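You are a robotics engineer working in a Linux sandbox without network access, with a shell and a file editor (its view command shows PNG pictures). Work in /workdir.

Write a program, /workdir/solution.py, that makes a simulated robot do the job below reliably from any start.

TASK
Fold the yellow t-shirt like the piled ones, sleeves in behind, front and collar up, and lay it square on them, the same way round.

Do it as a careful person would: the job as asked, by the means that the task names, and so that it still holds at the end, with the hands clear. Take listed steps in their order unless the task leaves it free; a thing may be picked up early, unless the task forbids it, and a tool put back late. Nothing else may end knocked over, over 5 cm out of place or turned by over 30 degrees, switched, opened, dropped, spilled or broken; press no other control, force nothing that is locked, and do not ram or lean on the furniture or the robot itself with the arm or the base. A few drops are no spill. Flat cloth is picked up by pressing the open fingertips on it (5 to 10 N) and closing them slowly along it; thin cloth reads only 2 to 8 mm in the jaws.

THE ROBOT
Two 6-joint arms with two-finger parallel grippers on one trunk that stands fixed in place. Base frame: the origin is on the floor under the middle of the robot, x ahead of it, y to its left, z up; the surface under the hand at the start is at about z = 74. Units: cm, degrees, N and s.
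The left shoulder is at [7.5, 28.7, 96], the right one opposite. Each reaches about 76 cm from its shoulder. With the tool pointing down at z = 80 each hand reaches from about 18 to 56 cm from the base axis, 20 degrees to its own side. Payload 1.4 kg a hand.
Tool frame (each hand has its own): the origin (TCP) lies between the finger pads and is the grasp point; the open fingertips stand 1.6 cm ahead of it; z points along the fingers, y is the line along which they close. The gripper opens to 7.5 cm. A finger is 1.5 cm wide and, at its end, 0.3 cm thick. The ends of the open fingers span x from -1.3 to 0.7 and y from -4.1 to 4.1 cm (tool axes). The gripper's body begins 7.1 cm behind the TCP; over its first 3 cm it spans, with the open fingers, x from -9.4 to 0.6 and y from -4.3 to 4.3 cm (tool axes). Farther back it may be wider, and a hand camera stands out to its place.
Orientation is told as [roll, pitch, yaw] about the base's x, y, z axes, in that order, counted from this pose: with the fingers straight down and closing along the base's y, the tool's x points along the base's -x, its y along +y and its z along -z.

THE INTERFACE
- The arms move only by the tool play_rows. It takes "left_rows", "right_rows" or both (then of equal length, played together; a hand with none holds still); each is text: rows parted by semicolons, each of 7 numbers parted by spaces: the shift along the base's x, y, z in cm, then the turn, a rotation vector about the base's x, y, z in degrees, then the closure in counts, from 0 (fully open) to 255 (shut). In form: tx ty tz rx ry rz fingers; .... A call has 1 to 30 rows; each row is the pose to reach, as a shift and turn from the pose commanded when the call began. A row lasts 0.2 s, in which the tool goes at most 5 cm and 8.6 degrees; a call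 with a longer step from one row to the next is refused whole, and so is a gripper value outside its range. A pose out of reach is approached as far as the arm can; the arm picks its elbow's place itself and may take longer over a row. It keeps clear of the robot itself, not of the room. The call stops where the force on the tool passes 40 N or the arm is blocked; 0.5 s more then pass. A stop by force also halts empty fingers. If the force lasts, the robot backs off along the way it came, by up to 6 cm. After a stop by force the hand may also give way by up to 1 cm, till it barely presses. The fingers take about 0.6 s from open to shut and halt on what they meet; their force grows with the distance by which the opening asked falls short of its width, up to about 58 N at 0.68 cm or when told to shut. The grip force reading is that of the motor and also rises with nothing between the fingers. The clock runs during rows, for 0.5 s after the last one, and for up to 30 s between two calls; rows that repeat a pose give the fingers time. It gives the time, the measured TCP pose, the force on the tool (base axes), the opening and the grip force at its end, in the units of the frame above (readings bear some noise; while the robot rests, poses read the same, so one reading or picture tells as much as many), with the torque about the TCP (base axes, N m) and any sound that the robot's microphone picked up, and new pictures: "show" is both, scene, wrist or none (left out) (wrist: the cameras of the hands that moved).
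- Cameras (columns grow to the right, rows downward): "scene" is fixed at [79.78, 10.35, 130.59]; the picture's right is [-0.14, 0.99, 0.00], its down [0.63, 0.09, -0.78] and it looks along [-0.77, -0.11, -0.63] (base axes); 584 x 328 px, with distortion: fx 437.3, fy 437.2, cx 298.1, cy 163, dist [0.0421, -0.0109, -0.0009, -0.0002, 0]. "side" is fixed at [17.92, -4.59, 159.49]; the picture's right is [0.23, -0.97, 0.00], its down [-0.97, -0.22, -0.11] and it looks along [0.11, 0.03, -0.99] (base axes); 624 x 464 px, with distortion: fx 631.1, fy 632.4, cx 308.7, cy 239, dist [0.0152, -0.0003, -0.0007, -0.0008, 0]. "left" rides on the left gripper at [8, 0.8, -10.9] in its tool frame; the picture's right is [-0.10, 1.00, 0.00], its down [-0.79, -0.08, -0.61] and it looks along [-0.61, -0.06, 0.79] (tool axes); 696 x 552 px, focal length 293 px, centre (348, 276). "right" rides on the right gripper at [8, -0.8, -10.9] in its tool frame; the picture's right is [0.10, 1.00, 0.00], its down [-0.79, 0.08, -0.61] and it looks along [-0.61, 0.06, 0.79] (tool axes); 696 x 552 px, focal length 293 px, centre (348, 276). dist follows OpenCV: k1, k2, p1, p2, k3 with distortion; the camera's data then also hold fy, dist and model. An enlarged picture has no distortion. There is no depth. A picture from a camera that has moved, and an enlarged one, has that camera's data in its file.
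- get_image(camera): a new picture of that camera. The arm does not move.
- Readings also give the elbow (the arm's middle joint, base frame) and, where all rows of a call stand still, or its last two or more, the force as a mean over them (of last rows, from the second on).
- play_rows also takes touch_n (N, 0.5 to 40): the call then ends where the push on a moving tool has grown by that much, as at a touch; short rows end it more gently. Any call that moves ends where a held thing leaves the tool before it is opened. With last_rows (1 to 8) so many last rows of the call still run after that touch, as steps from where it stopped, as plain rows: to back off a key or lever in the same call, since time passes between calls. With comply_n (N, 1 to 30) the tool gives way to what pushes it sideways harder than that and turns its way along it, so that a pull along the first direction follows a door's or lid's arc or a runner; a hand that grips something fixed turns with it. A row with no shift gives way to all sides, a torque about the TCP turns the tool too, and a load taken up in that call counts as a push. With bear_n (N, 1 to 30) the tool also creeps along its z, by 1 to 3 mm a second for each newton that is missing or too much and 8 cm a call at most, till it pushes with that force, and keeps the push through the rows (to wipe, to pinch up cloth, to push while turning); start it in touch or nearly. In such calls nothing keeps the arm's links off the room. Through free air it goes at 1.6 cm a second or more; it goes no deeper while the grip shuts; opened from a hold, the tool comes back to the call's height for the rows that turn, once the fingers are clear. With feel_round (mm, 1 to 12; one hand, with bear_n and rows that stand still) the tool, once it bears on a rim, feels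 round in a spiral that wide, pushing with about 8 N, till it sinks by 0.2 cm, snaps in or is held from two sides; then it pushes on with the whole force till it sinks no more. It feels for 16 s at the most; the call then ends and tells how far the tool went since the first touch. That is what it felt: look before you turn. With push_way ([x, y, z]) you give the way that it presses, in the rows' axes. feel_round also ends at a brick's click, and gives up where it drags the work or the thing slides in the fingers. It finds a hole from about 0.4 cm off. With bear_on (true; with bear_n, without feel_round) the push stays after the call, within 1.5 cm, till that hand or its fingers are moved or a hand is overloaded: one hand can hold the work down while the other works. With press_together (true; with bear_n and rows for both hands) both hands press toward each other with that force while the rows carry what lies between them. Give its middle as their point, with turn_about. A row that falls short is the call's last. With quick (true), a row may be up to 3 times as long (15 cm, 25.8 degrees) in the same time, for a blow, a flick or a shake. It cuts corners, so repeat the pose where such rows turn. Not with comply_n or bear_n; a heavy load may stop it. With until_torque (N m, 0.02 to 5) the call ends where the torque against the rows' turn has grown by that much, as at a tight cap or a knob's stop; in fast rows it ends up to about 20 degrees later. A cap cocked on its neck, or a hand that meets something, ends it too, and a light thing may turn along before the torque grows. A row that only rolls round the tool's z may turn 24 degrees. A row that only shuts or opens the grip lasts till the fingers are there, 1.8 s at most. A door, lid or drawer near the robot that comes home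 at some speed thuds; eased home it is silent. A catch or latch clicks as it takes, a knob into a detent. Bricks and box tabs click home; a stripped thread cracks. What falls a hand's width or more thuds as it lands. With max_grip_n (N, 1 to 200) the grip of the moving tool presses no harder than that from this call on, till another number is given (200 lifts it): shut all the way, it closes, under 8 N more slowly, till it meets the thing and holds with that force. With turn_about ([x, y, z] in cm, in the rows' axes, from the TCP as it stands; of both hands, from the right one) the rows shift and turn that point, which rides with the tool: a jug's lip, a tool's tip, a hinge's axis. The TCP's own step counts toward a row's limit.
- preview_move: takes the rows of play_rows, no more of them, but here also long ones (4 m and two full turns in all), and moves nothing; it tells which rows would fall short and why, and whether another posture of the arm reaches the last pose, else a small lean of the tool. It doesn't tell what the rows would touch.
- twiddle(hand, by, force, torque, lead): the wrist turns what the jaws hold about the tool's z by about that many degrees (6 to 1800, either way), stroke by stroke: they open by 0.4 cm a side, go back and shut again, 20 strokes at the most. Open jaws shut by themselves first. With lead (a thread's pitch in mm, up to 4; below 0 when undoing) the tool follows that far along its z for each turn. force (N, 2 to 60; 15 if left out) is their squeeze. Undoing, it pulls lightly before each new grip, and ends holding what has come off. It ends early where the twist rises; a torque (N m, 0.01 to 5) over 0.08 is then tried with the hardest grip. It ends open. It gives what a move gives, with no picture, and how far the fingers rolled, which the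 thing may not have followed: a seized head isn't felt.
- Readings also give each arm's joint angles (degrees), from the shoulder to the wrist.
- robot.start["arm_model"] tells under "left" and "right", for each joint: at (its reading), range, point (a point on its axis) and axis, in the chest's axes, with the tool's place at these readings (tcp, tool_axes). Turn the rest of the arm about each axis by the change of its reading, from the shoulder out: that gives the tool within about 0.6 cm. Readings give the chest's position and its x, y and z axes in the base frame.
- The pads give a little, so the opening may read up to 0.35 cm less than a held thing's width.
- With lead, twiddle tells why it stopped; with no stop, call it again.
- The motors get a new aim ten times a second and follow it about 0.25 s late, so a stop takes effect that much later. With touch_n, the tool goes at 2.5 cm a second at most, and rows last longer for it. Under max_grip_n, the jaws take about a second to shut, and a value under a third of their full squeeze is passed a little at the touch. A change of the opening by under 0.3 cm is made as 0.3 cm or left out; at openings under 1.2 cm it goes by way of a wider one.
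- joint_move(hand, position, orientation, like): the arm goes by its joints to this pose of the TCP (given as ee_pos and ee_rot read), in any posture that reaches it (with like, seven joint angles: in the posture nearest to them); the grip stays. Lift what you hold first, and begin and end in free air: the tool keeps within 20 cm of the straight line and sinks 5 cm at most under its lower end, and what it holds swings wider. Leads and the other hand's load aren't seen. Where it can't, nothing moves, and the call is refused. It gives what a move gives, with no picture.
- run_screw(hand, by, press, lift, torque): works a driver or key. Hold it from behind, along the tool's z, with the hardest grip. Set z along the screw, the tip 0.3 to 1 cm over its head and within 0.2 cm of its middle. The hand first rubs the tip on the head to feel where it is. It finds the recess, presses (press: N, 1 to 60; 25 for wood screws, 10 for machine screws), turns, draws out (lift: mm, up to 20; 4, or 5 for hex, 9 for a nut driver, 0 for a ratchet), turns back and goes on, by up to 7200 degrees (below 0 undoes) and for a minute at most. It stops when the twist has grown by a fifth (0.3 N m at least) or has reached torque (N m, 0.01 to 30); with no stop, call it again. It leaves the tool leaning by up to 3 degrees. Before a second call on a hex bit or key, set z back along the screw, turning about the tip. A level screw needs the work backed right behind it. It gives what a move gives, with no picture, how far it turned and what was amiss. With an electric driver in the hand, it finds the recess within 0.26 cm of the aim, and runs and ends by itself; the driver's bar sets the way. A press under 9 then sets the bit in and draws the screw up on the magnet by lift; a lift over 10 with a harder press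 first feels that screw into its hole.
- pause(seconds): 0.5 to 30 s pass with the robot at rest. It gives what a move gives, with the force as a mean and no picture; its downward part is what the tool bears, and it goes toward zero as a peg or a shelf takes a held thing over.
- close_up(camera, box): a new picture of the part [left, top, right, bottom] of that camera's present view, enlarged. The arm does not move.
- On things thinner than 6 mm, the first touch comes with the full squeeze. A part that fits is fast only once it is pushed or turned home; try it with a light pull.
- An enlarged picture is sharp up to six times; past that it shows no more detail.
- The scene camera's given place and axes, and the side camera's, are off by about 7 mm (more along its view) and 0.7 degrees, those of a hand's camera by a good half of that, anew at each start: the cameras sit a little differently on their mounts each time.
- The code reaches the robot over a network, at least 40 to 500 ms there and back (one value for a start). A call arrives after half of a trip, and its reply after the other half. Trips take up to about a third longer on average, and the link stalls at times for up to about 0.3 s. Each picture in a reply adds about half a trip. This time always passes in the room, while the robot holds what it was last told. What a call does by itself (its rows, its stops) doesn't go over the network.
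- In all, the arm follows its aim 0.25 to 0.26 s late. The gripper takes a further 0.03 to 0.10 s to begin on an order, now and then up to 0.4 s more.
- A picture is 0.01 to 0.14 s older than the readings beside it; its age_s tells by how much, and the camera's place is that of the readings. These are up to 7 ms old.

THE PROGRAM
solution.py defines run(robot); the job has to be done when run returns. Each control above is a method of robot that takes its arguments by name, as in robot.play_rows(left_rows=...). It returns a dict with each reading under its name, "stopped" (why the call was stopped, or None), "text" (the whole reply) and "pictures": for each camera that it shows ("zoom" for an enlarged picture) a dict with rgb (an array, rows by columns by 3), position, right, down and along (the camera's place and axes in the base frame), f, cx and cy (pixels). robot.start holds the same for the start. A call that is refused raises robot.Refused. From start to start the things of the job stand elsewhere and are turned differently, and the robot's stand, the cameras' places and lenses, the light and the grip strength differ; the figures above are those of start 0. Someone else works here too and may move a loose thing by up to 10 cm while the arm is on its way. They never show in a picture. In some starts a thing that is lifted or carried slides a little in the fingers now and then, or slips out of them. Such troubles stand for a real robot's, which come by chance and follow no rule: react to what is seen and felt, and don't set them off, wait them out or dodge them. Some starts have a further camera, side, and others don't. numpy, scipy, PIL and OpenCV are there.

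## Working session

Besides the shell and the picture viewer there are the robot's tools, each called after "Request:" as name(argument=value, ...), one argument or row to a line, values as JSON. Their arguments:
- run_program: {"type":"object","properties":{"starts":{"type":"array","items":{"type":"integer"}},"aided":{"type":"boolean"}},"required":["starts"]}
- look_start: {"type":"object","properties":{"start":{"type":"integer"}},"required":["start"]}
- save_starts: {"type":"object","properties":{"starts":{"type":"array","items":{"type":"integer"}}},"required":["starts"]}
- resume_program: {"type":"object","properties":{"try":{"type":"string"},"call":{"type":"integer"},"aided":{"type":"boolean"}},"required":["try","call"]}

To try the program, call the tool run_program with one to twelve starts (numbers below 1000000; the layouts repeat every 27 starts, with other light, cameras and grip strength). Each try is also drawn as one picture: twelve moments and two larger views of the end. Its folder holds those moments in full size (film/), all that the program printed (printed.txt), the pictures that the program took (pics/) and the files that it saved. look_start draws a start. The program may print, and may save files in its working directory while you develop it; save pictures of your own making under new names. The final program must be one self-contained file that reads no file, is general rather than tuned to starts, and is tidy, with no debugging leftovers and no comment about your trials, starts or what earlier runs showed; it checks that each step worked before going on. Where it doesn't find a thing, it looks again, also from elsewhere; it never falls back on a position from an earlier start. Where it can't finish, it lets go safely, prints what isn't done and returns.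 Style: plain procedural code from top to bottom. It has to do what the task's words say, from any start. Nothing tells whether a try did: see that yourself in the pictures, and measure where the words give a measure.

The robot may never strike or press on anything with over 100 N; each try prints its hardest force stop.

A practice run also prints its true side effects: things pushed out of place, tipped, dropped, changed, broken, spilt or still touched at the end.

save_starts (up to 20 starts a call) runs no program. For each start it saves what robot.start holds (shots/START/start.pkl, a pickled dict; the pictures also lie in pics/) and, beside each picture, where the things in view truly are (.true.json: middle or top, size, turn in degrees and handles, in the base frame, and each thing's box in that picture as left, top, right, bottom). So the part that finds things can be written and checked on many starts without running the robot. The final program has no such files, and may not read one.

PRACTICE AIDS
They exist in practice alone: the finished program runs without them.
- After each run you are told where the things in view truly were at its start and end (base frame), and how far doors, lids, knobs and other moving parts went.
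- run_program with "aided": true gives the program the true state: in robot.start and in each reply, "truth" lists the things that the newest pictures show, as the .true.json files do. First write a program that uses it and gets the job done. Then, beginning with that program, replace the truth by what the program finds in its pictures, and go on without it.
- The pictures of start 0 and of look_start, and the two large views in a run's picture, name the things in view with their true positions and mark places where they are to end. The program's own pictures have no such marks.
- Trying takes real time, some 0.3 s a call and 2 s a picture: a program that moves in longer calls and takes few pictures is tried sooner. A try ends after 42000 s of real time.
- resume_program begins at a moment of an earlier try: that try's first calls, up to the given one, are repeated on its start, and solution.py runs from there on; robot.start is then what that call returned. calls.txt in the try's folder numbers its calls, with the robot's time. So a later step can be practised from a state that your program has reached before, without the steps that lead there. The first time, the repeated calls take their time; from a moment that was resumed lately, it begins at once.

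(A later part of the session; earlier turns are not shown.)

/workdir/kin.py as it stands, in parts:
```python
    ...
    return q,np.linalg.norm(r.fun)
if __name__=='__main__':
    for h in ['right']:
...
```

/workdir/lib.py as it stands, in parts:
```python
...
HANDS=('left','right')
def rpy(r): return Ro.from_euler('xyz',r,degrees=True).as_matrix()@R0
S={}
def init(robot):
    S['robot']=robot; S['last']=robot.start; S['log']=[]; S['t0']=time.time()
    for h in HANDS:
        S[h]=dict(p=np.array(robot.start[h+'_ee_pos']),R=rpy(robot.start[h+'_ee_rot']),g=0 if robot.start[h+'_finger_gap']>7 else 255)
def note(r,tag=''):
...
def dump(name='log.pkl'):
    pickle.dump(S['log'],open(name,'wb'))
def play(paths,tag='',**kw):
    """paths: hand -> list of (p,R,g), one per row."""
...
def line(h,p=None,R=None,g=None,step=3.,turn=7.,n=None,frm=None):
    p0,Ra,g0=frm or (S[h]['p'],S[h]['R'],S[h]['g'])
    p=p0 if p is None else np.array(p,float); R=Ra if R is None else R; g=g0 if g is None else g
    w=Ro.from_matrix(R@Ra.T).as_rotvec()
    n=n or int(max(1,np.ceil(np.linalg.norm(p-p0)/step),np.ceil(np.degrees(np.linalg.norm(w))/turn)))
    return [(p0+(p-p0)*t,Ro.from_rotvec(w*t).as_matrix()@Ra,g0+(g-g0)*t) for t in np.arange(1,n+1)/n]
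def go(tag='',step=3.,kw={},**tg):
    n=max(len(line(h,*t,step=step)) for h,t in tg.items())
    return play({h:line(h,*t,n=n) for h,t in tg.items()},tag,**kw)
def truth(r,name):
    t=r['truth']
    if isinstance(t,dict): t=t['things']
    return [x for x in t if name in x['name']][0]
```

View /workdir/v.png

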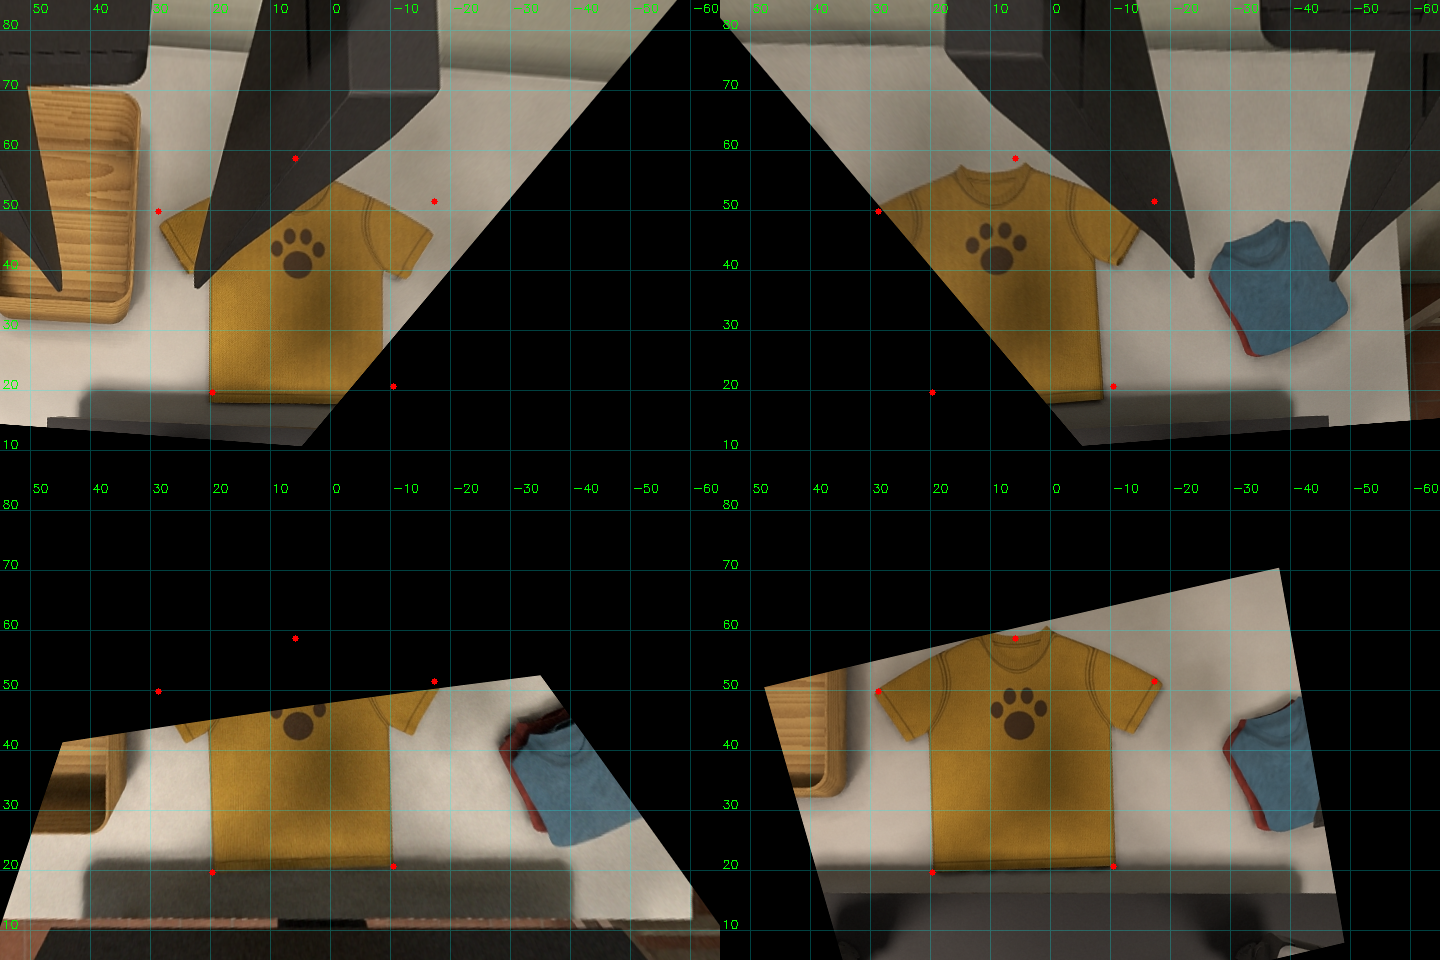

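```bash
cd /workdir; cat >> lib.py <<'E'

def rot(axis,deg):
    a=np.array(axis,float); return Ro.from_rotvec(a/np.linalg.norm(a)*np.radians(deg)).as_matrix()
X,Y,Z=np.eye(3)
def margin(h,p,R,detail=False):
    """Least distance (degrees) of a joint from its stop at this pose; negative if out of reach."""
    sg=1 if h=='left' else -1
    W=p-16.7*R[:,2]-4.32*R[:,0]
    d=W[:2]-[6,30*sg]; r=np.linalg.norm(d); e=np.r_[d/r,0]; n=np.cross(Z,e)
    z=R[:,2]; zp=z-n*(z@n); zp/=np.linalg.norm(zp)
    q6=np.degrees(np.arcsin(z@n))
    ax=np.cross(zp,n)
    q7=np.degrees(np.arctan2(-R[:,0]@np.cross(ax,z),-R[:,0]@ax)) if False else np.degrees(np.arctan2(R[:,0]@np.cross(z,ax),R[:,0]@ax))
    J=W-7.37*zp
    a=(J[:2]-[6,30*sg])@e[:2]-2; b=J[2]-96; D=np.hypot(a,b)
    if D>51.5: return (51.5-D)*5 if not detail else ((51.5-D)*5,None)
    L1,L2=26.4,25.22
    el=np.degrees(np.arccos(np.clip((D*D-L1*L1-L2*L2)/(2*L1*L2),-1,1)))
    up=np.degrees(np.arctan2(b,a)+np.arccos(np.clip((D*D+L1*L1-L2*L2)/(2*D*L1),-1,1)))
    q2=90-up; q4=el+13.76
    q5=np.degrees(np.arctan2(-zp[2],zp@e))-(q2+q4-90)
    m=min(q2+88,118-q2,175-q4,88-abs(q5),88-abs(q6),118-abs(q7),(51.5-D)*5)
    return (m,np.round([np.degrees(np.arctan2(e[1],e[0])),q2,q4,q5,q6,q7,D],0)) if detail else m
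E
python3 -c "
from lib import *
import pickle
L=pickle.load(open('runs/003_start0/log.pkl','rb'))
for t,r in L:
    for h in HANDS:
        if h+'_ee_pos' in r: print(h,margin(h,np.array(r[h+'_ee_pos']),rpy(r[h+'_ee_rot']),True),r[h+'_joint angles'])
for h,p in (('left',(58,14,108)),('left',(58,0,108)),('left',(58,-8,76)),('right',(22,14,108)),('right',(22,0,108)),('right',(21,14,76)),('left',(40,19,108)),('left',(69,9,76))):
    print(h,p,[(pt,round(margin(h,np.array(p,float),rpy([0,pt,0])))) for pt in range(30,-71,-10)])
"

```

```text
left (np.float64(-49.32486952799201), array([  14.,   -7.,  106.,   81.,    0., -167.,   36.])) [-14.0, -6.6, 0.0, 106.3, 80.6, 90.2, -12.6]
right (np.float64(-49.24364427772312), array([-14.,  -7., 106.,  81.,  -0., 167.,  36.])) [-13.9, -6.7, 0.0, 106.3, 80.4, 90.2, -12.8]
left (np.float64(-30.52888855251763), array([-32.,  10., 132.,  38.,  -0., 149.,  26.])) [32.2, 10.5, 0.0, 132.2, 37.9, 89.9, 31.4]
right (np.float64(-17.541941402324852), array([  46.,   21.,  118.,   42.,    0., -136.,   32.])) [45.5, 20.8, 0.0, 118.1, 41.7, 89.8, 44.4]
left (np.float64(-30.023682812244743), array([-32.,  11., 132.,  37.,  -0., 148.,  26.])) [32.2, 10.7, 0.0, 132.2, 37.3, 89.9, 31.9]
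right (np.float64(-16.62772529203761), array([  46.,   30.,  122.,   29.,    0., -135.,   30.])) [45.9, 30.4, 0.0, 121.5, 28.8, 89.7, 45.3]
left (np.float64(-30.023682812244743), array([-32.,  11., 132.,  37.,  -0., 148.,  26.])) [32.2, 10.7, 0.0, 132.2, 37.3, 89.9, 31.9]
right (np.float64(-16.652572436104833), array([  46.,   30.,  122.,   29.,    0., -135.,   30.])) [45.8, 30.6, 0.0, 121.5, 28.7, 89.7, 45.3]
left (np.float64(-30.023682812244743), array([-32.,  11., 132.,  37.,  -0., 148.,  26.])) [32.2, 10.7, 0.0, 132.2, 37.3, 89.9, 31.9]
right (np.float64(-16.656436315642026), array([  46.,   31.,  122.,   28.,    1., -135.,   30.])) [46.0, 30.7, 0.0, 121.4, 28.4, 89.0, 45.3]
left (np.float64(-30.023682812244743), array([-32.,  11., 132.,  37.,  -0., 148.,  26.])) [32.2, 10.7, 0.0, 132.2, 37.3, 89.9, 31.9]
right (np.float64(-16.918698134060577), array([  46.,   14.,  108.,   57.,    0., -135.,   35.])) [45.6, 14.3, 0.0, 108.4, 56.6, 89.8, 45.0]
left (58, 14, 108) [(30, -114), (20, -104), (10, -92), (0, -78), (-10, -62), (-20, -45), (-30, -26), (-40, -6), (-50, -48), (-60, -51), (-70, -54)]
left (58, 0, 108) [(30, -135), (20, -125), (10, -114), (0, -100), (-10, -85), (-20, -69), (-30, -52), (-40, -34), (-50, -15), (-60, -41), (-70, -47)]
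left (58, -8, 76) [(30, -121), (20, -106), (10, -90), (0, -73), (-10, -56), (-20, -38), (-30, -22), (-40, -6), (-50, -32), (-60, -36), (-70, -43)]
right (22, 14, 108) [(30, -48), (20, -45), (10, -41), (0, -37), (-10, -32), (-20, -26), (-30, -20), (-40, -14), (-50, -8), (-60, -1), (-70, -5)]
right (22, 0, 108) [(30, -3), (20, 0), (10, -27), (0, -19), (-10, -12), (-20, -6), (-30, 0), (-40, 5), (-50, 9), (-60, 12), (-70, 15)]
right (21, 14, 76) [(30, -2), (20, -3), (10, 1), (0, 4), (-10, 7), (-20, 10), (-30, 13), (-40, 15), (-50, 18), (-60, 21), (-70, 18)]
left (40, 19, 108) [(30, -32), (20, -24), (10, -15), (0, -4), (-10, -45), (-20, -44), (-30, -44), (-40, -44), (-50, -46), (-60, -48), (-70, -51)]
left (69, 9, 76) [(30, -140), (20, -123), (10, -105), (0, -86), (-10, -66), (-20, -45), (-30, -26), (-40, -7), (-50, -48), (-60, -50), (-70, -54)]
```

```bash
cd /workdir; python3 - <<'E'
s=open('lib.py').read()
a=s.index("    ax=np.cross(zp,n)"); b=s.index("    J=W-7.37")
s=s[:a]+"    ax=np.cross(n,zp)\n    q7=np.degrees(np.arctan2(R[:,0]@np.cross(z,ax),R[:,0]@ax))\n"+s[b:]
open('lib.py','w').write(s)
E
python3 -c "
from lib import *
for h,p in (('left',(58,14,108)),('left',(58,0,108)),('left',(58,-8,76)),('right',(22,14,108)),('right',(22,0,108)),('right',(21,14,76)),('left',(40,19,108)),('left',(69,9,76))):
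    print(h,p,[(pt,round(margin(h,np.array(p,float),rpy([0,pt,0])))) for pt in range(30,-71,-10)])
print('rotated, yaw 90')
for h,p in (('left',(30,19,108)),('left',(40,19,100)),('left',(50,19,77)),('right',(30,-19,108)),('right',(40,-19,100)),('right',(50,-19,77))):
    print(h,p,[(pt,round(margin(h,np.array(p,float),rot(Y,pt)@rpy([0,0,90])))) for pt in range(30,-71,-10)])
"

```

```text
left (58, 14, 108) [(30, -114), (20, -104), (10, -92), (0, -78), (-10, -62), (-20, -45), (-30, -26), (-40, -6), (-50, 15), (-60, 35), (-70, 55)]
left (58, 0, 108) [(30, -135), (20, -125), (10, -114), (0, -100), (-10, -85), (-20, -69), (-30, -52), (-40, -34), (-50, -15), (-60, 5), (-70, 24)]
left (58, -8, 76) [(30, -121), (20, -106), (10, -90), (0, -73), (-10, -56), (-20, -38), (-30, -22), (-40, -6), (-50, 9), (-60, 21), (-70, 30)]
right (22, 14, 108) [(30, -48), (20, -45), (10, -41), (0, -37), (-10, -32), (-20, -26), (-30, -20), (-40, -14), (-50, -8), (-60, -1), (-70, -5)]
right (22, 0, 108) [(30, -3), (20, 0), (10, -27), (0, -19), (-10, -12), (-20, -6), (-30, 0), (-40, 5), (-50, 9), (-60, 12), (-70, 15)]
right (21, 14, 76) [(30, -2), (20, 8), (10, 18), (0, 26), (-10, 34), (-20, 40), (-30, 43), (-40, 41), (-50, 38), (-60, 28), (-70, 18)]
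left (40, 19, 108) [(30, -32), (20, -24), (10, -15), (0, -4), (-10, -10), (-20, 6), (-30, 20), (-40, 33), (-50, 47), (-60, 59), (-70, 47)]
left (69, 9, 76) [(30, -140), (20, -123), (10, -105), (0, -86), (-10, -66), (-20, -45), (-30, -26), (-40, -7), (-50, 10), (-60, 24), (-70, 33)]
rotated, yaw 90
left (30, 19, 108) [(30, -38), (20, -29), (10, -20), (0, -11), (-10, -1), (-20, 8), (-30, 8), (-40, 7), (-50, 7), (-60, 9), (-70, 13)]
left (40, 19, 100) [(30, -38), (20, -21), (10, -8), (0, 5), (-10, 16), (-20, 15), (-30, 15), (-40, 16), (-50, 17), (-60, 18), (-70, 18)]
left (50, 19, 77) [(30, -15), (20, -2), (10, 20), (0, 19), (-10, 19), (-20, 19), (-30, 19), (-40, 19), (-50, 20), (-60, 21), (-70, 0)]
right (30, -19, 108) [(30, -41), (20, -31), (10, -21), (0, -11), (-10, -2), (-20, 7), (-30, 16), (-40, 25), (-50, 35), (-60, 41), (-70, 32)]
right (40, -19, 100) [(30, -7), (20, -27), (10, -11), (0, 3), (-10, 16), (-20, 28), (-30, 41), (-40, 54), (-50, 46), (-60, 36), (-70, 27)]
right (50, -19, 77) [(30, -23), (20, -5), (10, 14), (0, 33), (-10, 48), (-20, 49), (-30, 48), (-40, 47), (-50, 46), (-60, 30), (-70, 10)]
```

```bash
cd /workdir; python3 -c "
from lib import *
c=pickle.load(open('shots/0/start.pkl','rb'))['pictures']['scene']
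for u,v in ((64,114),(72,141),(549,155),(545,181)):
    d=c['along']+c['right']*(u-c['cx'])/c['f']+c['down']*(v-c['cy'])/c['f']
    print(c['position']+d*(16.3-c['position'][0])/d[0])
for x in (22,26,30):
  for z in (105,112,117):
    print(x,z,[(pt,round(margin('left',np.array((x,14,z),float),rpy([0,pt,0])))) for pt in range(0,-71,-10)])
"
cat > solution.py <<'E'
import sys; sys.path.insert(0,'/workdir')
from lib import *
def sync(r,*hs):
    for h in hs: S[h]['p']=np.array(r[h+'_ee_pos']); S[h]['R']=rpy(r[h+'_ee_rot'])
def run(robot):
    init(robot); S['log'].append(('start',robot.start))
    T=truth(robot.start,'yellow'); C=np.array(T['own_corners']); neck=np.array(T['neck'])
    var={43.7:0,43.2:1,48.1:2}.get(T['centre'][0],0)
    for pl,rl,pr,rr in (((30,18,100),(0,0,0),(30,-18,100),(0,0,0)),((42,22,96),(0,10,0),(42,-25,96),(0,10,0)),
                        ((36,22,100),(0,0,-70),(36,-22,100),(0,0,70)),((30,14,88),(0,0,0),(30,-40,95),(0,0,0))):
        r=go('cal',step=4.5,left=(pl,rpy(rl)),right=(pr,rpy(rr)),kw=dict(show='wrist'))
    hem={'left':C[:2][np.argmax(C[:2,1])],'right':C[:2][np.argmin(C[:2,1])]}
    v=hem['left']-hem['right']; v/=np.linalg.norm(v); u=np.cross(v,Z)
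    yaw=np.degrees(np.arctan2(u[1],u[0])); sg={'left':1,'right':-1}
    gap=[3,3,2.2][var]; inn=[1.0,2.2,1.6][var]; nrow=[4,2,1][var]
    g=255*(1-gap/7.5)
    Rp=rot(Z,yaw)@rpy([0,25,0])
    tip=lambda R:1.6*R[:,2]
    P={h:hem[h]+1.5*u-sg[h]*inn*v for h in HANDS}
    r=go('over',step=4.5,**{h:(P[h]-tip(Rp)+[2,0,6],Rp,g) for h in HANDS})
    r=go('near',step=2,**{h:(P[h]-tip(Rp)+[0,0,1.0],Rp,g) for h in HANDS},kw=dict(show='wrist'))
    print(r['text'])
    try: r=play({h:line(h,n=4) for h in HANDS},'bear',bear_n=6,push_way=[0,0,-1])
    except robot.Refused as e:
        print('refused',e); r=play({h:line(h,n=4) for h in HANDS},'bear',bear_n=6)
    print(r['text'])
    r=play({h:line(h,g=255,n=nrow) for h in HANDS},'close',bear_n=6,show='both')
    sync(r,*HANDS)
    r=go('lift',**{h:(S[h]['p']+[3,0,8],) for h in HANDS},kw=dict(show='both'))
    w=np.linalg.norm(S['left']['p']-S['right']['p'])/2
    y0=2
    a={h:line(h,[27,y0+sg[h]*w,100],rpy([0,-15,0]),n=7) for h in HANDS}
    a={h:a[h]+line(h,[23,y0+sg[h]*w,116],rpy([0,-42,0]),n=6,frm=a[h][-1]) for h in HANDS}
    r=play(a,'hang',show='both'); print(r['text'])
    a={h:line(h,[60,y0+sg[h]*w,77],rpy([0,-30,0]),n=14) for h in HANDS}
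    r=play(a,'lay',show='both'); print(r['text'])
    a={h:line(h,g=130,n=1) for h in HANDS}
    a={h:a[h]+line(h,S[h]['p']+[0,0,6],n=2,frm=a[h][-1]) for h in HANDS}
    a={h:a[h]+line(h,[32,sg[h]*22,100],rpy([0,0,0]),0,n=9,frm=a[h][-1]) for h in HANDS}
    r=play(a,'off',show='both')
    note(robot.get_image(camera='side'),'side')
    note(robot.pause(seconds=2),'pause')
    note(robot.pause(seconds=2),'pause')
    dump()
E
```

```text
[ 16.3        -43.56622549  85.26119101]
[ 16.3        -44.18445719  78.8325503 ]
[16.3        44.22352286 84.95975146]
[16.3        45.51586153 79.25550229]
22 105 [(0, -4), (-10, 2), (-20, 8), (-30, 13), (-40, 17), (-50, 20), (-60, 22), (-70, 19)]
22 112 [(0, -21), (-10, -15), (-20, -9), (-30, -3), (-40, 2), (-50, 5), (-60, 7), (-70, 8)]
22 117 [(0, -41), (-10, -32), (-20, -23), (-30, -16), (-40, -10), (-50, -6), (-60, -3), (-70, -3)]
26 105 [(0, -4), (-10, 3), (-20, 11), (-30, 18), (-40, 24), (-50, 31), (-60, 37), (-70, 26)]
26 112 [(0, -23), (-10, -15), (-20, -6), (-30, 2), (-40, 9), (-50, 17), (-60, 25), (-70, 26)]
26 117 [(0, -5), (-10, -36), (-20, -22), (-30, -12), (-40, -3), (-50, 5), (-60, 14), (-70, 25)]
30 105 [(0, -5), (-10, 4), (-20, 12), (-30, 21), (-40, 30), (-50, 40), (-60, 44), (-70, 35)]
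30 112 [(0, -28), (-10, -16), (-20, -5), (-30, 5), (-40, 15), (-50, 25), (-60, 36), (-70, 35)]
30 117 [(0, -15), (-10, -7), (-20, -25), (-30, -10), (-40, 2), (-50, 13), (-60, 25), (-70, 35)]
```

Request:
run_program(
  starts=[17,18,22],
  aided=true,
)

```text
start 17: the program ran to its end; ended at 38 s after 15 calls; force stops 0; side effects: none; picture: runs/004_start17/film.png
truly, at the start (base frame, cm): yellow t-shirt middle [43.7, 5.1, 74.2], its own corners (two of the hem, then the upper outer ends) [[24.7, 22.0, 74.2], [21.8, -8.0, 74.2], [51.5, -18.8, 74.3], [55.9, 27.0, 74.3]], the middle of its top edge [61.6, 3.3, 74.2], 100% lying open; folded blue t-shirt middle [34.4, -38.4, 77.0], turned -92.0 degrees; folded red t-shirt middle [35.0, -37.9, 75.0], turned -94.0 degrees; washing basket middle [51.8, 44.8, 77.5], turned -90.0 degrees
truly, at the end (base frame, cm): yellow t-shirt middle [43.0, 4.9, 74.2], its own corners (two of the hem, then the upper outer ends) [[24.1, 21.8, 74.2], [21.3, -7.9, 74.3], [50.9, -19.0, 74.3], [55.4, 26.8, 74.3]], the middle of its top edge [60.9, 3.1, 74.2], 100% lying open; folded blue t-shirt middle [34.4, -38.4, 77.0], turned -92.0 degrees; folded red t-shirt middle [35.0, -37.9, 75.0], turned -94.0 degrees; washing basket middle [51.8, 44.8, 77.5], turned -90.0 degrees
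34.61, 121.32]
right_ee_pos: [23.86, -10.38, 113.92]
right_ee_rot: [1.2, -40.2, 0.1]
right_force: [0.7, 0.1, -3.3]
right_moment: [0.05, 0.01, 0.03]
right_finger_gap: 0.0
right_grasp_force: 40.7
right_joint angles: [61.4, -8.4, 0.0, 78.1, 87.1, 123.8, 53.8]
right_elbow: [5.1, -31.6, 122.11]
right hand out of reach, approached as far as the arm can: row 13 (row 13: joint 4 at its end (1 is at the shoulder); short by 1.4 cm and 2.0 degrees)
left joints allow a turn about the tool's z of: [0.0, -70.0]
right joints allow a turn about the tool's z of: [60.0, -20.0]
chest position: [0.02, 0.01, 96.0]
chest axes: [[1.0, 0.0, 0.0], [0.0, 1.0, 0.0], [0.0, 0.0, 1.0]]
[lay] t=27.2 real=225 stop=None
    l cmd=[60. 15. 77.] pos=[60.49, 14.65, 76.84] rot=[-1.0, -32.2, 1.5] F=[-4.7, 1.1, 0.5] gap=0.0 g=39.9
    r cmd=[ 60. -11.  77.] pos=[60.91, -10.81, 75.98] rot=[0.8, -30.3, -1.0] F=[-6.0, -1.2, 10.5] gap=0.0 g=40.0
time: 27.2
left_ee_pos: [60.49, 14.65, 76.84]
left_ee_rot: [-1.0, -32.2, 1.5]
left_force: [-4.7, 1.1, 0.5]
left_moment: [-0.02, -0.07, 0.05]
left_finger_gap: 0.0
left_grasp_force: 39.9
left_joint angles: [17.1, 59.0, 0.0, 68.1, 21.8, 98.9, 15.9]
left_elbow: [29.47, 22.71, 109.59]
right_ee_pos: [60.91, -10.81, 75.98]
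right_ee_rot: [0.8, -30.3, -1.0]
right_force: [-6.0, -1.2, 10.5]
right_moment: [-0.02, -0.02, -0.05]
right_finger_gap: 0.0
right_grasp_force: 40.0
right_joint angles: [20.7, 66.2, 0.0, 55.0, 29.9, 100.0, 18.9]
right_elbow: [30.51, -20.69, 106.61]
left joints allow a turn about the tool's z of: [130.0, -100.0]
right joints allow a turn about the tool's z of: [100.0, -140.0]
chest position: [-0.0, 0.01, 96.0]
chest axes: [[1.0, 0.0, 0.0002], [0.0, 1.0, 0.0], [-0.0002, 0.0, 1.0]]
[off] t=31.5 real=261 stop=None
    l cmd=[ 32.  22. 100.] pos=[32.51, 21.83, 99.28] rot=[0.2, -1.6, 0.5] F=[3.7, -0.7, -0.1] gap=7.48 g=0.0
    r cmd=[ 32. -22. 100.] pos=[33.01, -21.89, 97.9] rot=[-0.1, 0.4, -0.3] F=[-0.1, 0.7, -1.1] gap=7.51 g=0.2
[side] t=None real=263 stop=None
[pause] t=34.8 real=269 stop=None
    l cmd=[ 32.  22. 100.] pos=[32.4, 21.88, 99.28] rot=[0.1, -1.4, 0.5] F=[2.6, -1.2, 1.0] gap=7.48 g=0.0
    r cmd=[ 32. -22. 100.] pos=[32.97, -21.93, 97.94] rot=[0.0, 0.7, -0.3] F=[0.4, 0.6, 0.1] gap=7.51 g=0.0
[pause] t=37.5 real=274 stop=None
    l cmd=[ 32.  22. 100.] pos=[32.39, 21.88, 99.28] rot=[0.1, -1.4, 0.5] F=[1.8, -1.2, 0.6] gap=7.48 g=0.0
    r cmd=[ 32. -22. 100.] pos=[32.96, -21.94, 97.94] rot=[0.0, 0.7, -0.3] F=[1.0, 0.5, 0.7] gap=7.51 g=0.0

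start 18: the program ran to its end; ended at 34 s after 15 calls; force stops 0; side effects: none; picture: runs/004_start18/film.png
truly, at the start (base frame, cm): yellow t-shirt middle [43.2, 5.8, 74.2], its own corners (two of the hem, then the upper outer ends) [[21.8, 19.7, 74.2], [23.6, -10.4, 74.2], [54.6, -16.5, 74.3], [51.9, 29.4, 74.3]], the middle of its top edge [61.2, 6.9, 74.2], 100% lying open; folded blue t-shirt middle [32.9, -37.8, 77.0], turned -72.0 degrees; folded red t-shirt middle [33.2, -36.7, 75.0], turned -74.0 degrees; washing basket middle [51.8, 49.8, 77.5], turned -90.0 degrees
truly, at the end (base frame, cm): yellow t-shirt middle [42.8, 5.6, 74.2], its own corners (two of the hem, then the upper outer ends) [[21.7, 19.5, 74.2], [23.1, -10.2, 74.3], [54.0, -16.9, 74.2], [51.8, 29.1, 74.3]], the middle of its top edge [60.8, 6.5, 74.2], 100% lying open; folded blue t-shirt middle [32.9, -37.8, 77.0], turned -72.0 degrees; folded red t-shirt middle [33.2, -36.7, 75.0], turned -74.0 degrees; washing basket middle [51.8, 49.8, 77.5], turned -90.0 degrees
.8 cm and 1.0 degrees)
right_ee_pos: [23.71, -9.49, 113.81]
right_ee_rot: [1.5, -40.3, 0.2]
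right_force: [1.1, 0.2, -2.7]
right_moment: [0.04, -0.01, 0.07]
right_finger_gap: 0.0
right_grasp_force: 43.2
right_joint angles: [62.8, -7.3, 0.0, 77.4, 87.0, 124.2, 55.0]
right_elbow: [5.4, -31.21, 122.18]
right hand out of reach, approached as far as the arm can: row 13 (row 13: joint 4 at its end (1 is at the shoulder); short by 1.5 cm and 2.0 degrees)
left joints allow a turn about the tool's z of: [10.0, -70.0]
right joints allow a turn about the tool's z of: [60.0, -20.0]
chest position: [0.01, -0.0, 96.02]
chest axes: [[1.0, 0.0, 0.0], [0.0, 1.0, 0.0], [0.0, 0.0, 1.0]]
[lay] t=25.4 real=212 stop=None
    l cmd=[60. 14. 77.] pos=[60.41, 13.24, 76.18] rot=[-2.4, -30.1, 0.9] F=[-6.2, 1.9, 1.2] gap=0.0 g=44.0
    r cmd=[ 60. -10.  77.] pos=[60.49, -9.81, 76.2] rot=[0.3, -28.9, -0.1] F=[-8.2, -1.4, 17.7] gap=0.0 g=44.1
time: 25.4
left_ee_pos: [60.41, 13.24, 76.18]
left_ee_rot: [-2.4, -30.1, 0.9]
left_force: [-6.2, 1.9, 1.2]
left_moment: [0.0, -0.02, 0.04]
left_finger_gap: 0.0
left_grasp_force: 44.0
left_joint angles: [17.9, 61.9, 0.0, 63.3, 25.4, 97.0, 16.3]
left_elbow: [30.1, 22.2, 108.39]
right_ee_pos: [60.49, -9.81, 76.2]
right_ee_rot: [0.3, -28.9, -0.1]
right_force: [-8.2, -1.4, 17.7]
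right_moment: [-0.03, 0.15, -0.04]
right_finger_gap: 0.0
right_grasp_force: 44.1
right_joint angles: [21.8, 67.8, 0.0, 51.0, 34.1, 100.1, 19.4]
right_elbow: [30.51, -20.19, 105.99]
left joints allow a turn about the tool's z of: [130.0, -100.0]
right joints allow a turn about the tool's z of: [100.0, -140.0]
chest position: [-0.03, -0.0, 96.02]
chest axes: [[1.0, 0.0, 0.0005], [0.0, 1.0, 0.0], [-0.0005, 0.0, 1.0]]
[off] t=28.8 real=221 stop=None
    l cmd=[ 32.  22. 100.] pos=[32.58, 21.35, 98.88] rot=[-1.7, 0.1, 0.7] F=[3.6, -1.0, 1.3] gap=7.5 g=0.0
    r cmd=[ 32. -22. 100.] pos=[32.96, -21.87, 97.82] rot=[0.1, 0.2, -0.5] F=[1.0, 0.5, -0.1] gap=7.5 g=0.1
[side] t=None real=223 stop=None
[pause] t=31.6 real=228 stop=None
    l cmd=[ 32.  22. 100.] pos=[32.44, 21.4, 98.92] rot=[-1.7, 0.5, 0.7] F=[2.3, -0.7, 0.8] gap=7.5 g=0.0
    r cmd=[ 32. -22. 100.] pos=[32.78, -21.96, 97.87] rot=[0.2, 0.7, -0.3] F=[-1.7, 0.5, -1.2] gap=7.5 g=0.0
[pause] t=34.2 real=234 stop=None
    l cmd=[ 32.  22. 100.] pos=[32.43, 21.4, 98.92] rot=[-1.7, 0.5, 0.7] F=[1.5, -1.5, 0.9] gap=7.5 g=0.0
    r cmd=[ 32. -22. 100.] pos=[32.79, -21.96, 97.88] rot=[0.3, 0.7, -0.3] F=[-0.5, -0.4, -1.3] gap=7.5 g=0.1

start 22: the program ran to its end; ended at 39 s after 15 calls; force stops 0; side effects: none; picture: runs/004_start22/film.png
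truly, at the start (base frame, cm): yellow t-shirt middle [48.1, 5.1, 74.2], its own corners (two of the hem, then the upper outer ends) [[25.7, 17.2, 74.2], [29.8, -12.7, 74.2], [61.2, -16.3, 74.3], [54.9, 29.2, 74.3]], the middle of its top edge [65.9, 7.5, 74.2], 100% lying open; folded blue t-shirt middle [36.9, -35.7, 77.0], turned -75.0 degrees; folded red t-shirt middle [37.3, -34.7, 75.0], turned -78.0 degrees
truly, at the end (base frame, cm): yellow t-shirt middle [47.8, 5.3, 74.2], its own corners (two of the hem, then the upper outer ends) [[25.3, 16.7, 74.2], [30.2, -12.6, 74.2], [61.9, -15.1, 74.2], [54.1, 29.4, 74.1]], the middle of its top edge [65.5, 8.3, 74.2], 100% lying open; folded blue t-shirt middle [36.9, -35.7, 77.0], turned -75.0 degrees; folded red t-shirt middle [37.3, -34.7, 75.0], turned -78.0 degrees; washing basket middle [56.8, 44.8, 77.5], turned -90.0 degrees
[3.4, 34.38, 121.41]
right_ee_pos: [23.71, -9.91, 114.25]
right_ee_rot: [1.6, -41.6, 0.0]
right_force: [0.4, -2.7, -2.7]
right_moment: [0.01, 0.04, 0.08]
right_finger_gap: 0.02
right_grasp_force: 0.1
right_joint angles: [63.1, -8.2, 0.0, 77.5, 87.2, 125.4, 54.9]
right_elbow: [5.21, -31.59, 122.1]
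right hand out of reach, approached as far as the arm can: row 13 (row 13: joint 4 at its end (1 is at the shoulder); short by 0.9 cm and 1.0 degrees)
left joints allow a turn about the tool's z of: [0.0, -60.0]
right joints allow a turn about the tool's z of: [60.0, -20.0]
chest position: [0.0, -0.01, 96.01]
chest axes: [[1.0, 0.0, 0.0], [0.0, 1.0, 0.0], [0.0, 0.0, 1.0]]
[lay] t=29.2 real=293 stop=None
    l cmd=[60.  14.4 77. ] pos=[60.99, 14.11, 76.8] rot=[-0.4, -33.2, 0.8] F=[-6.6, 2.2, 1.8] gap=0.0 g=41.5
    r cmd=[ 60.  -10.4  77. ] pos=[61.29, -9.94, 76.02] rot=[1.4, -32.2, -1.3] F=[-7.0, -1.5, 3.3] gap=0.04 g=0.2
time: 29.2
left_ee_pos: [60.99, 14.11, 76.8]
left_ee_rot: [-0.4, -33.2, 0.8]
left_force: [-6.6, 2.2, 1.8]
left_moment: [0.01, -0.02, 0.05]
left_finger_gap: 0.0
left_grasp_force: 41.5
left_joint angles: [17.8, 60.0, 0.0, 66.6, 21.4, 99.7, 15.7]
left_elbow: [29.71, 22.42, 109.19]
right_ee_pos: [61.29, -9.94, 76.02]
right_ee_rot: [1.4, -32.2, -1.3]
right_force: [-7.0, -1.5, 3.3]
right_moment: [-0.01, -0.08, -0.06]
right_finger_gap: 0.04
right_grasp_force: 0.2
right_joint angles: [21.5, 66.3, 0.0, 55.5, 27.7, 100.6, 19.5]
right_elbow: [30.3, -20.4, 106.6]
left joints allow a turn about the tool's z of: [130.0, -100.0]
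right joints allow a turn about the tool's z of: [100.0, -140.0]
chest position: [-0.01, -0.01, 96.01]
chest axes: [[1.0, 0.0, 0.0001], [0.0, 1.0, 0.0], [-0.0001, 0.0, 1.0]]
[off] t=32.8 real=347 stop=None
    l cmd=[ 32.  22. 100.] pos=[33.04, 21.75, 99.28] rot=[0.2, -3.1, 0.6] F=[3.2, -2.0, 1.8] gap=7.5 g=0.0
    r cmd=[ 32. -22. 100.] pos=[33.18, -21.6, 98.16] rot=[0.5, -1.4, -0.8] F=[2.6, 1.8, 0.5] gap=7.5 g=0.1
[side] t=None real=349 stop=None
[pause] t=36.0 real=354 stop=None
    l cmd=[ 32.  22. 100.] pos=[32.58, 21.81, 99.34] rot=[0.3, -2.2, 0.6] F=[3.9, -1.0, 1.1] gap=7.5 g=0.1
    r cmd=[ 32. -22. 100.] pos=[32.76, -21.7, 98.24] rot=[0.3, -0.4, -0.8] F=[2.2, 0.8, 0.7] gap=7.5 g=0.1
[pause] t=38.6 real=358 stop=None
    l cmd=[ 32.  22. 100.] pos=[32.57, 21.82, 99.34] rot=[0.3, -2.2, 0.6] F=[1.9, -0.9, 1.2] gap=7.5 g=0.0
    r cmd=[ 32. -22. 100.] pos=[32.76, -21.71, 98.25] rot=[0.3, -0.4, -0.8] F=[2.2, 1.2, 0.8] gap=7.5 g=0.1
```

```bash
cd /workdir; for s in 17 18 22; do grep -A2 -E "^\[(near|bear|close|lift)" runs/004_start$s/printed.txt | grep -v '^--'; grep -E "out of reach|refused" runs/004_start$s/printed.txt; done; cat > sheet.py <<'E'
import sys,pickle,cv2,numpy as np
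# sheet.py out cols width  run:tag:cam ...
def pics(run):
    return pickle.load(open(f'runs/{run}/log.pkl','rb'))
def sheet(ims,cols,w,out='v.png'):
    o=[]
    for im,lab in ims:
        im=cv2.resize(im,(w,int(w*im.shape[0]/im.shape[1])),interpolation=cv2.INTER_AREA if w<im.shape[1] else cv2.INTER_CUBIC)
        cv2.putText(im,lab,(4,14),0,.45,(0,255,0),1); o.append(im)
    rows=[]
    for i in range(0,len(o),cols):
        r=o[i:i+cols]; H=max(x.shape[0] for x in r)
        r=np.hstack([np.pad(x,((0,H-x.shape[0]),(0,0),(0,0))) for x in r]); rows.append(np.pad(r,((0,0),(0,cols*w-r.shape[1]),(0,0))))
    cv2.imwrite(out,np.vstack(rows))
if __name__=='__main__':
    cols,w=int(sys.argv[1]),int(sys.argv[2]); runs=sys.argv[3].split(','); tags=sys.argv[4].split(','); cams=sys.argv[5].split(',')
    crop=[float(x) for x in sys.argv[6].split(',')] if len(sys.argv)>6 else None
    ims=[]
    for run in runs:
        for t,r in pics(run):
            if t in tags or tags==['all']:
                for c in cams:
                    if c in r.get('pictures',{}):
                        im=r['pictures'][c]['rgb'][:,:,::-1].copy()
                        if crop:
                            H,W=im.shape[:2]; im=im[int(crop[1]*H):int(crop[3]*H),int(crop[0]*W):int(crop[2]*W)].copy()
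                        ims.append((im,f'{run} {t} {c}'))
    sheet(ims,cols,w)
E
python3 sheet.py 4 400 004_start17,004_start18,004_start22 near,close left,right 0.25,0.1,0.75,0.6
```

```text
[near] t=13.2 real=38 stop=None
    l cmd=[26.8 20.8 76.7] pos=[23.13, 20.07, 77.91] rot=[0.5, 22.9, -5.6] F=[0.1, 0.8, 1.2] gap=2.99 g=0.0
    r cmd=[24.1 -7.2 76.7] pos=[21.6, -6.28, 77.73] rot=[-1.0, 23.0, -5.4] F=[0.6, -0.4, 1.2] gap=3.02 g=0.0
[bear] t=15.0 real=54 stop=None
    l cmd=[26.8 20.8 76.7] pos=[23.38, 19.96, 76.53] rot=[0.2, 22.2, -5.7] F=[-0.4, 0.8, 1.6] gap=2.99 g=0.0
    r cmd=[24.1 -7.2 76.7] pos=[21.72, -6.1, 76.41] rot=[-0.5, 22.6, -5.4] F=[0.5, -1.0, 1.7] gap=3.02 g=0.0
[close] t=18.1 real=153 stop=None
    l cmd=[26.8 20.8 76.7] pos=[22.71, 20.0, 75.6] rot=[0.2, 23.1, -5.7] F=[1.4, 0.2, 7.7] gap=0.0 g=39.9
    r cmd=[24.1 -7.2 76.7] pos=[21.01, -5.94, 75.95] rot=[-0.1, 23.8, -5.4] F=[1.7, -1.3, 7.2] gap=0.0 g=40.0
[lift] t=19.7 real=203 stop=None
    l cmd=[25.7 20.  83.6] pos=[26.42, 19.45, 82.53] rot=[-0.6, 20.9, -4.9] F=[0.6, -0.8, -1.3] gap=0.0 g=39.1
    r cmd=[24.  -5.9 84. ] pos=[24.58, -5.3, 82.92] rot=[1.1, 22.2, -5.6] F=[0.4, 0.5, -0.9] gap=0.0 g=40.4
right hand out of reach, approached as far as the arm can: row 13 (row 13: joint 4 at its end (1 is at the shoulder); short by 1.4 cm and 2.0 degrees)
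[near] t=12.3 real=34 stop=None
    l cmd=[24.1 17.6 76.7] pos=[20.73, 16.95, 77.78] rot=[0.7, 23.0, 3.2] F=[0.5, 0.3, 1.1] gap=3.0 g=0.1
    r cmd=[25.6 -8.1 76.7] pos=[22.7, -6.83, 77.86] rot=[-0.8, 22.9, 3.7] F=[-0.6, -0.7, 1.5] gap=3.0 g=0.0
[bear] t=13.7 real=52 stop=None
    l cmd=[24.1 17.6 76.7] pos=[20.97, 16.84, 76.42] rot=[0.3, 22.4, 3.3] F=[-1.1, -0.3, 1.6] gap=3.0 g=0.1
    r cmd=[25.6 -8.1 76.7] pos=[22.86, -6.68, 76.53] rot=[-0.4, 22.4, 3.7] F=[-0.4, -1.8, 1.4] gap=3.0 g=0.1
[close] t=17.1 real=161 stop=None
    l cmd=[24.1 17.6 76.7] pos=[20.77, 17.33, 76.23] rot=[1.9, 22.4, 3.3] F=[0.4, 3.5, 7.8] gap=0.0 g=43.6
    r cmd=[25.6 -8.1 76.7] pos=[21.79, -6.7, 75.46] rot=[-0.5, 23.9, 3.4] F=[2.0, -2.1, 7.2] gap=0.0 g=43.8
[lift] t=18.4 real=193 stop=None
    l cmd=[23.8 17.3 84.2] pos=[24.31, 16.42, 83.36] rot=[-0.5, 21.0, 3.7] F=[0.4, -0.7, -1.8] gap=0.0 g=44.2
    r cmd=[24.8 -6.7 83.5] pos=[25.46, -6.09, 82.33] rot=[0.6, 21.9, 2.9] F=[0.9, 0.1, -1.8] gap=0.0 g=43.8
left hand out of reach, approached as far as the arm can: row 13 (row 13: joint 4 at its end (1 is at the shoulder); short by 0.8 cm and 1.0 degrees)
right hand out of reach, approached as far as the arm can: row 13 (row 13: joint 4 at its end (1 is at the shoulder); short by 1.5 cm and 2.0 degrees)
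[near] t=12.7 real=34 stop=None
    l cmd=[28.1 15.9 76.7] pos=[24.91, 15.47, 77.85] rot=[0.8, 22.8, 7.9] F=[-1.4, 1.3, 1.2] gap=2.24 g=0.0
    r cmd=[ 31.7 -10.8  76.7] pos=[28.79, -9.23, 77.84] rot=[-0.7, 23.2, 8.3] F=[-0.2, -0.6, 0.4] gap=2.18 g=0.0
[bear] t=14.4 real=50 stop=None
    l cmd=[28.1 15.9 76.7] pos=[25.07, 15.35, 76.53] rot=[0.4, 22.3, 7.7] F=[0.3, -0.2, 1.5] gap=2.24 g=0.2
    r cmd=[ 31.7 -10.8  76.7] pos=[28.94, -9.12, 76.47] rot=[-0.4, 22.7, 8.3] F=[0.1, -0.1, 2.5] gap=2.18 g=0.0
[close] t=20.1 real=223 stop=None
    l cmd=[28.1 15.9 76.7] pos=[23.83, 15.13, 75.16] rot=[0.2, 24.2, 7.8] F=[2.6, 0.3, 7.0] gap=0.0 g=40.9
    r cmd=[ 31.7 -10.8  76.7] pos=[27.99, -9.29, 75.93] rot=[-0.4, 24.0, 8.0] F=[1.2, 0.0, 9.4] gap=0.04 g=0.2
[lift] t=21.6 real=262 stop=None
    l cmd=[26.8 15.1 83.2] pos=[27.58, 14.54, 82.13] rot=[-0.8, 21.7, 8.4] F=[0.3, -0.7, -1.5] gap=0.0 g=41.1
    r cmd=[31.  -9.3 83.9] pos=[31.65, -8.56, 82.59] rot=[0.5, 21.6, 7.5] F=[0.3, 1.9, -1.6] gap=0.02 g=0.1
right hand out of reach, approached as far as the arm can: row 13 (row 13: joint 4 at its end (1 is at the shoulder); short by 0.9 cm and 1.0 degrees)
```

View /workdir/v.png

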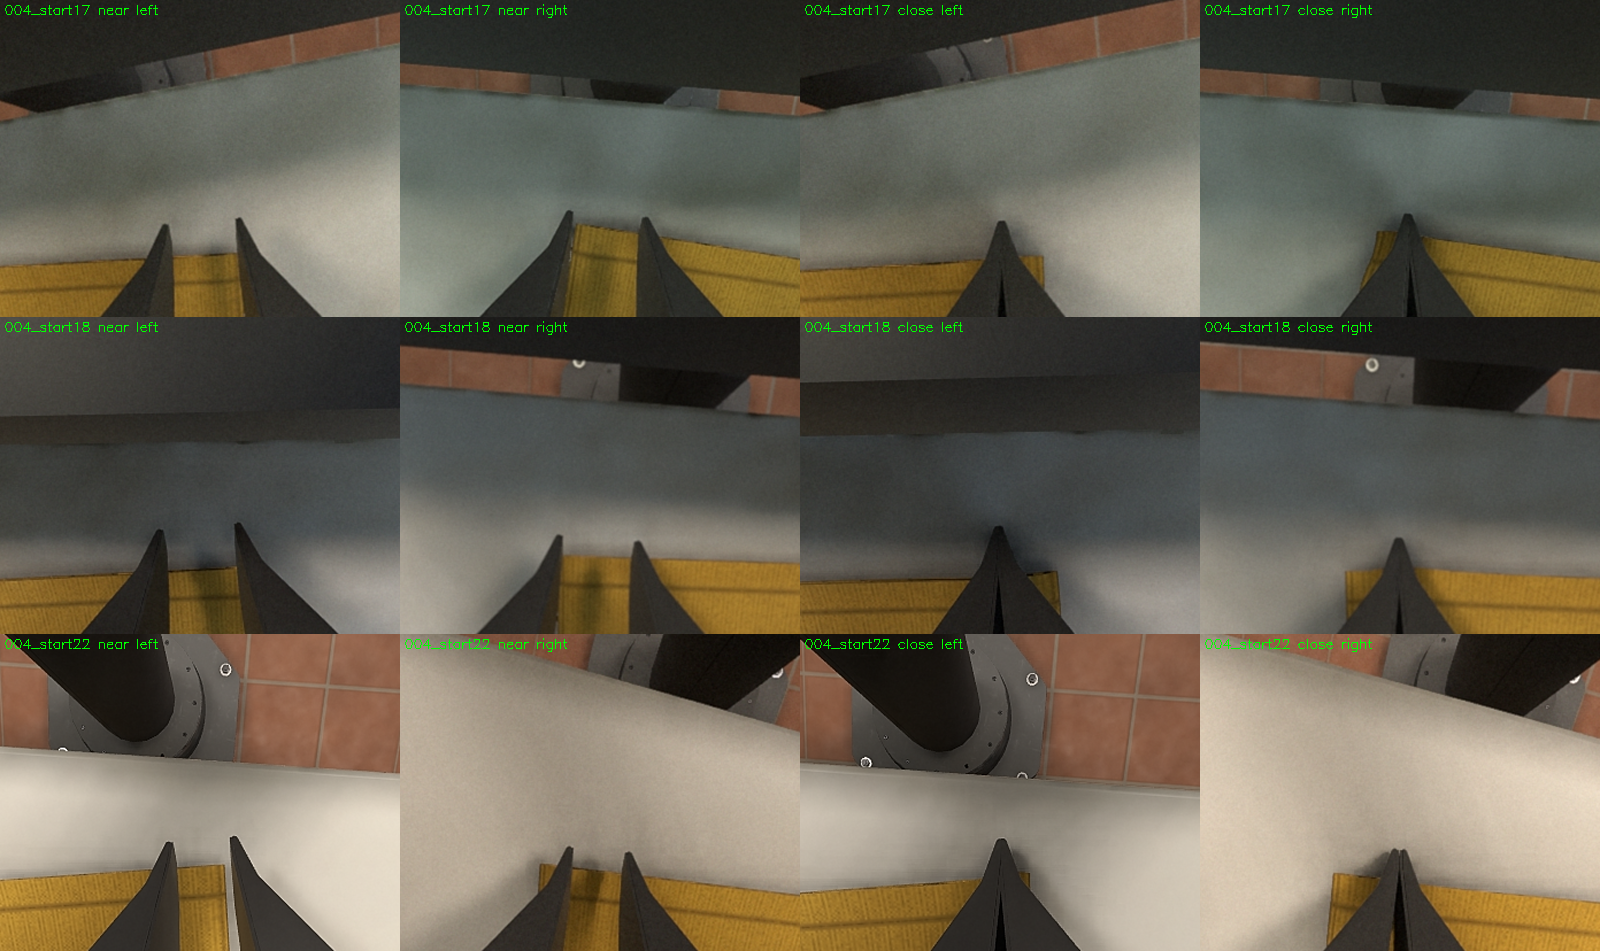

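```bash
cd /workdir; python3 -c "
import pickle
L=pickle.load(open('runs/004_start17/log.pkl','rb'))
for t,r in L[:8]:
    print(t,[l for l in r['text'].split('\n') if not l.split(':')[0] in r])
"; grep -A2 -E "^\[(cal|over)" runs/004_start17/printed.txt
```

```text
start []
cal []
cal []
cal []
cal []
over []
near []
bear []
[cal] t=1.3 real=4 stop=None
    l cmd=[ 30.  18. 100.] pos=[30.34, 17.66, 99.79] rot=[-0.4, -0.8, 1.2] F=[3.8, -1.8, 1.3] gap=7.51 g=0.1
    r cmd=[ 30. -18. 100.] pos=[29.82, -18.02, 100.06] rot=[-0.1, 0.8, -0.8] F=[3.7, 1.1, 1.5] gap=7.51 g=0.0
[cal] t=3.1 real=10 stop=None
    l cmd=[42. 22. 96.] pos=[39.1, 21.03, 97.03] rot=[0.5, 6.2, 0.7] F=[-5.2, 0.9, -2.1] gap=7.51 g=0.0
    r cmd=[ 42. -25.  96.] pos=[39.8, -23.57, 96.52] rot=[-0.5, 6.9, -0.6] F=[-5.3, -0.3, -1.7] gap=7.51 g=0.1
[cal] t=6.3 real=20 stop=None
    l cmd=[ 36.  22. 100.] pos=[32.58, 21.11, 100.83] rot=[-0.2, -2.0, -68.4] F=[3.3, -1.0, 0.7] gap=7.51 g=0.0
    r cmd=[ 36. -22. 100.] pos=[33.48, -20.55, 100.86] rot=[0.2, -1.5, 68.6] F=[3.5, 1.7, 2.0] gap=7.51 g=0.1
[cal] t=9.4 real=28 stop=None
    l cmd=[30. 14. 88.] pos=[26.4, 12.95, 88.73] rot=[-0.4, -2.2, -0.8] F=[1.8, -1.0, 0.4] gap=7.51 g=0.0
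    r cmd=[ 30. -40.  95.] pos=[27.55, -38.36, 95.99] rot=[0.6, -1.8, 0.4] F=[1.3, -0.7, 0.6] gap=7.51 g=0.0
[over] t=11.9 real=33 stop=None
    l cmd=[28.8 20.8 81.7] pos=[25.62, 19.64, 82.34] rot=[0.5, 21.1, -4.6] F=[-2.1, 0.1, 0.2] gap=2.99 g=0.1
    r cmd=[26.1 -7.2 81.7] pos=[23.96, -6.32, 82.41] rot=[-0.2, 21.9, -4.3] F=[-1.3, -0.7, -0.4] gap=3.02 g=0.0
```

```bash
cd /workdir; cat > col.py <<'E'
import pickle,cv2,numpy as np
from sheet import sheet
ims=[]
for s in (0,5,8,13,15,17,25,21):
    d=pickle.load(open(f'shots/{s}/start.pkl','rb'))
    for c in ('left','right'):
        im=cv2.GaussianBlur(d['pictures'][c]['rgb'].astype(np.float32),(0,0),1.0)+4
        L=np.log(im); a=L[...,0]-L[...,1]; b=L[...,1]-L[...,2]
        H,_,_=np.histogram2d(b.ravel(),a.ravel(),bins=(200,200),range=((-.6,2.4),(-1,1.5)))
        H=cv2.applyColorMap((np.log1p(H)/np.log1p(H.max())*255).astype(np.uint8),cv2.COLORMAP_INFERNO)
        for v in (0,.5,1,1.5): cv2.line(H,(0,int((v+.6)/3*200)),(12,int((v+.6)/3*200)),(255,255,255))
        for v in (0,.5,1): cv2.line(H,(int((v+1)/2.5*200),190),(int((v+1)/2.5*200),200),(255,255,255))
        ims+=[(d['pictures'][c]['rgb'][:,:,::-1].copy(),f'{s}{c}'),(H,'')]
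sheet(ims,8,220)
E
python3 col.py
```

```text
(no output)
```

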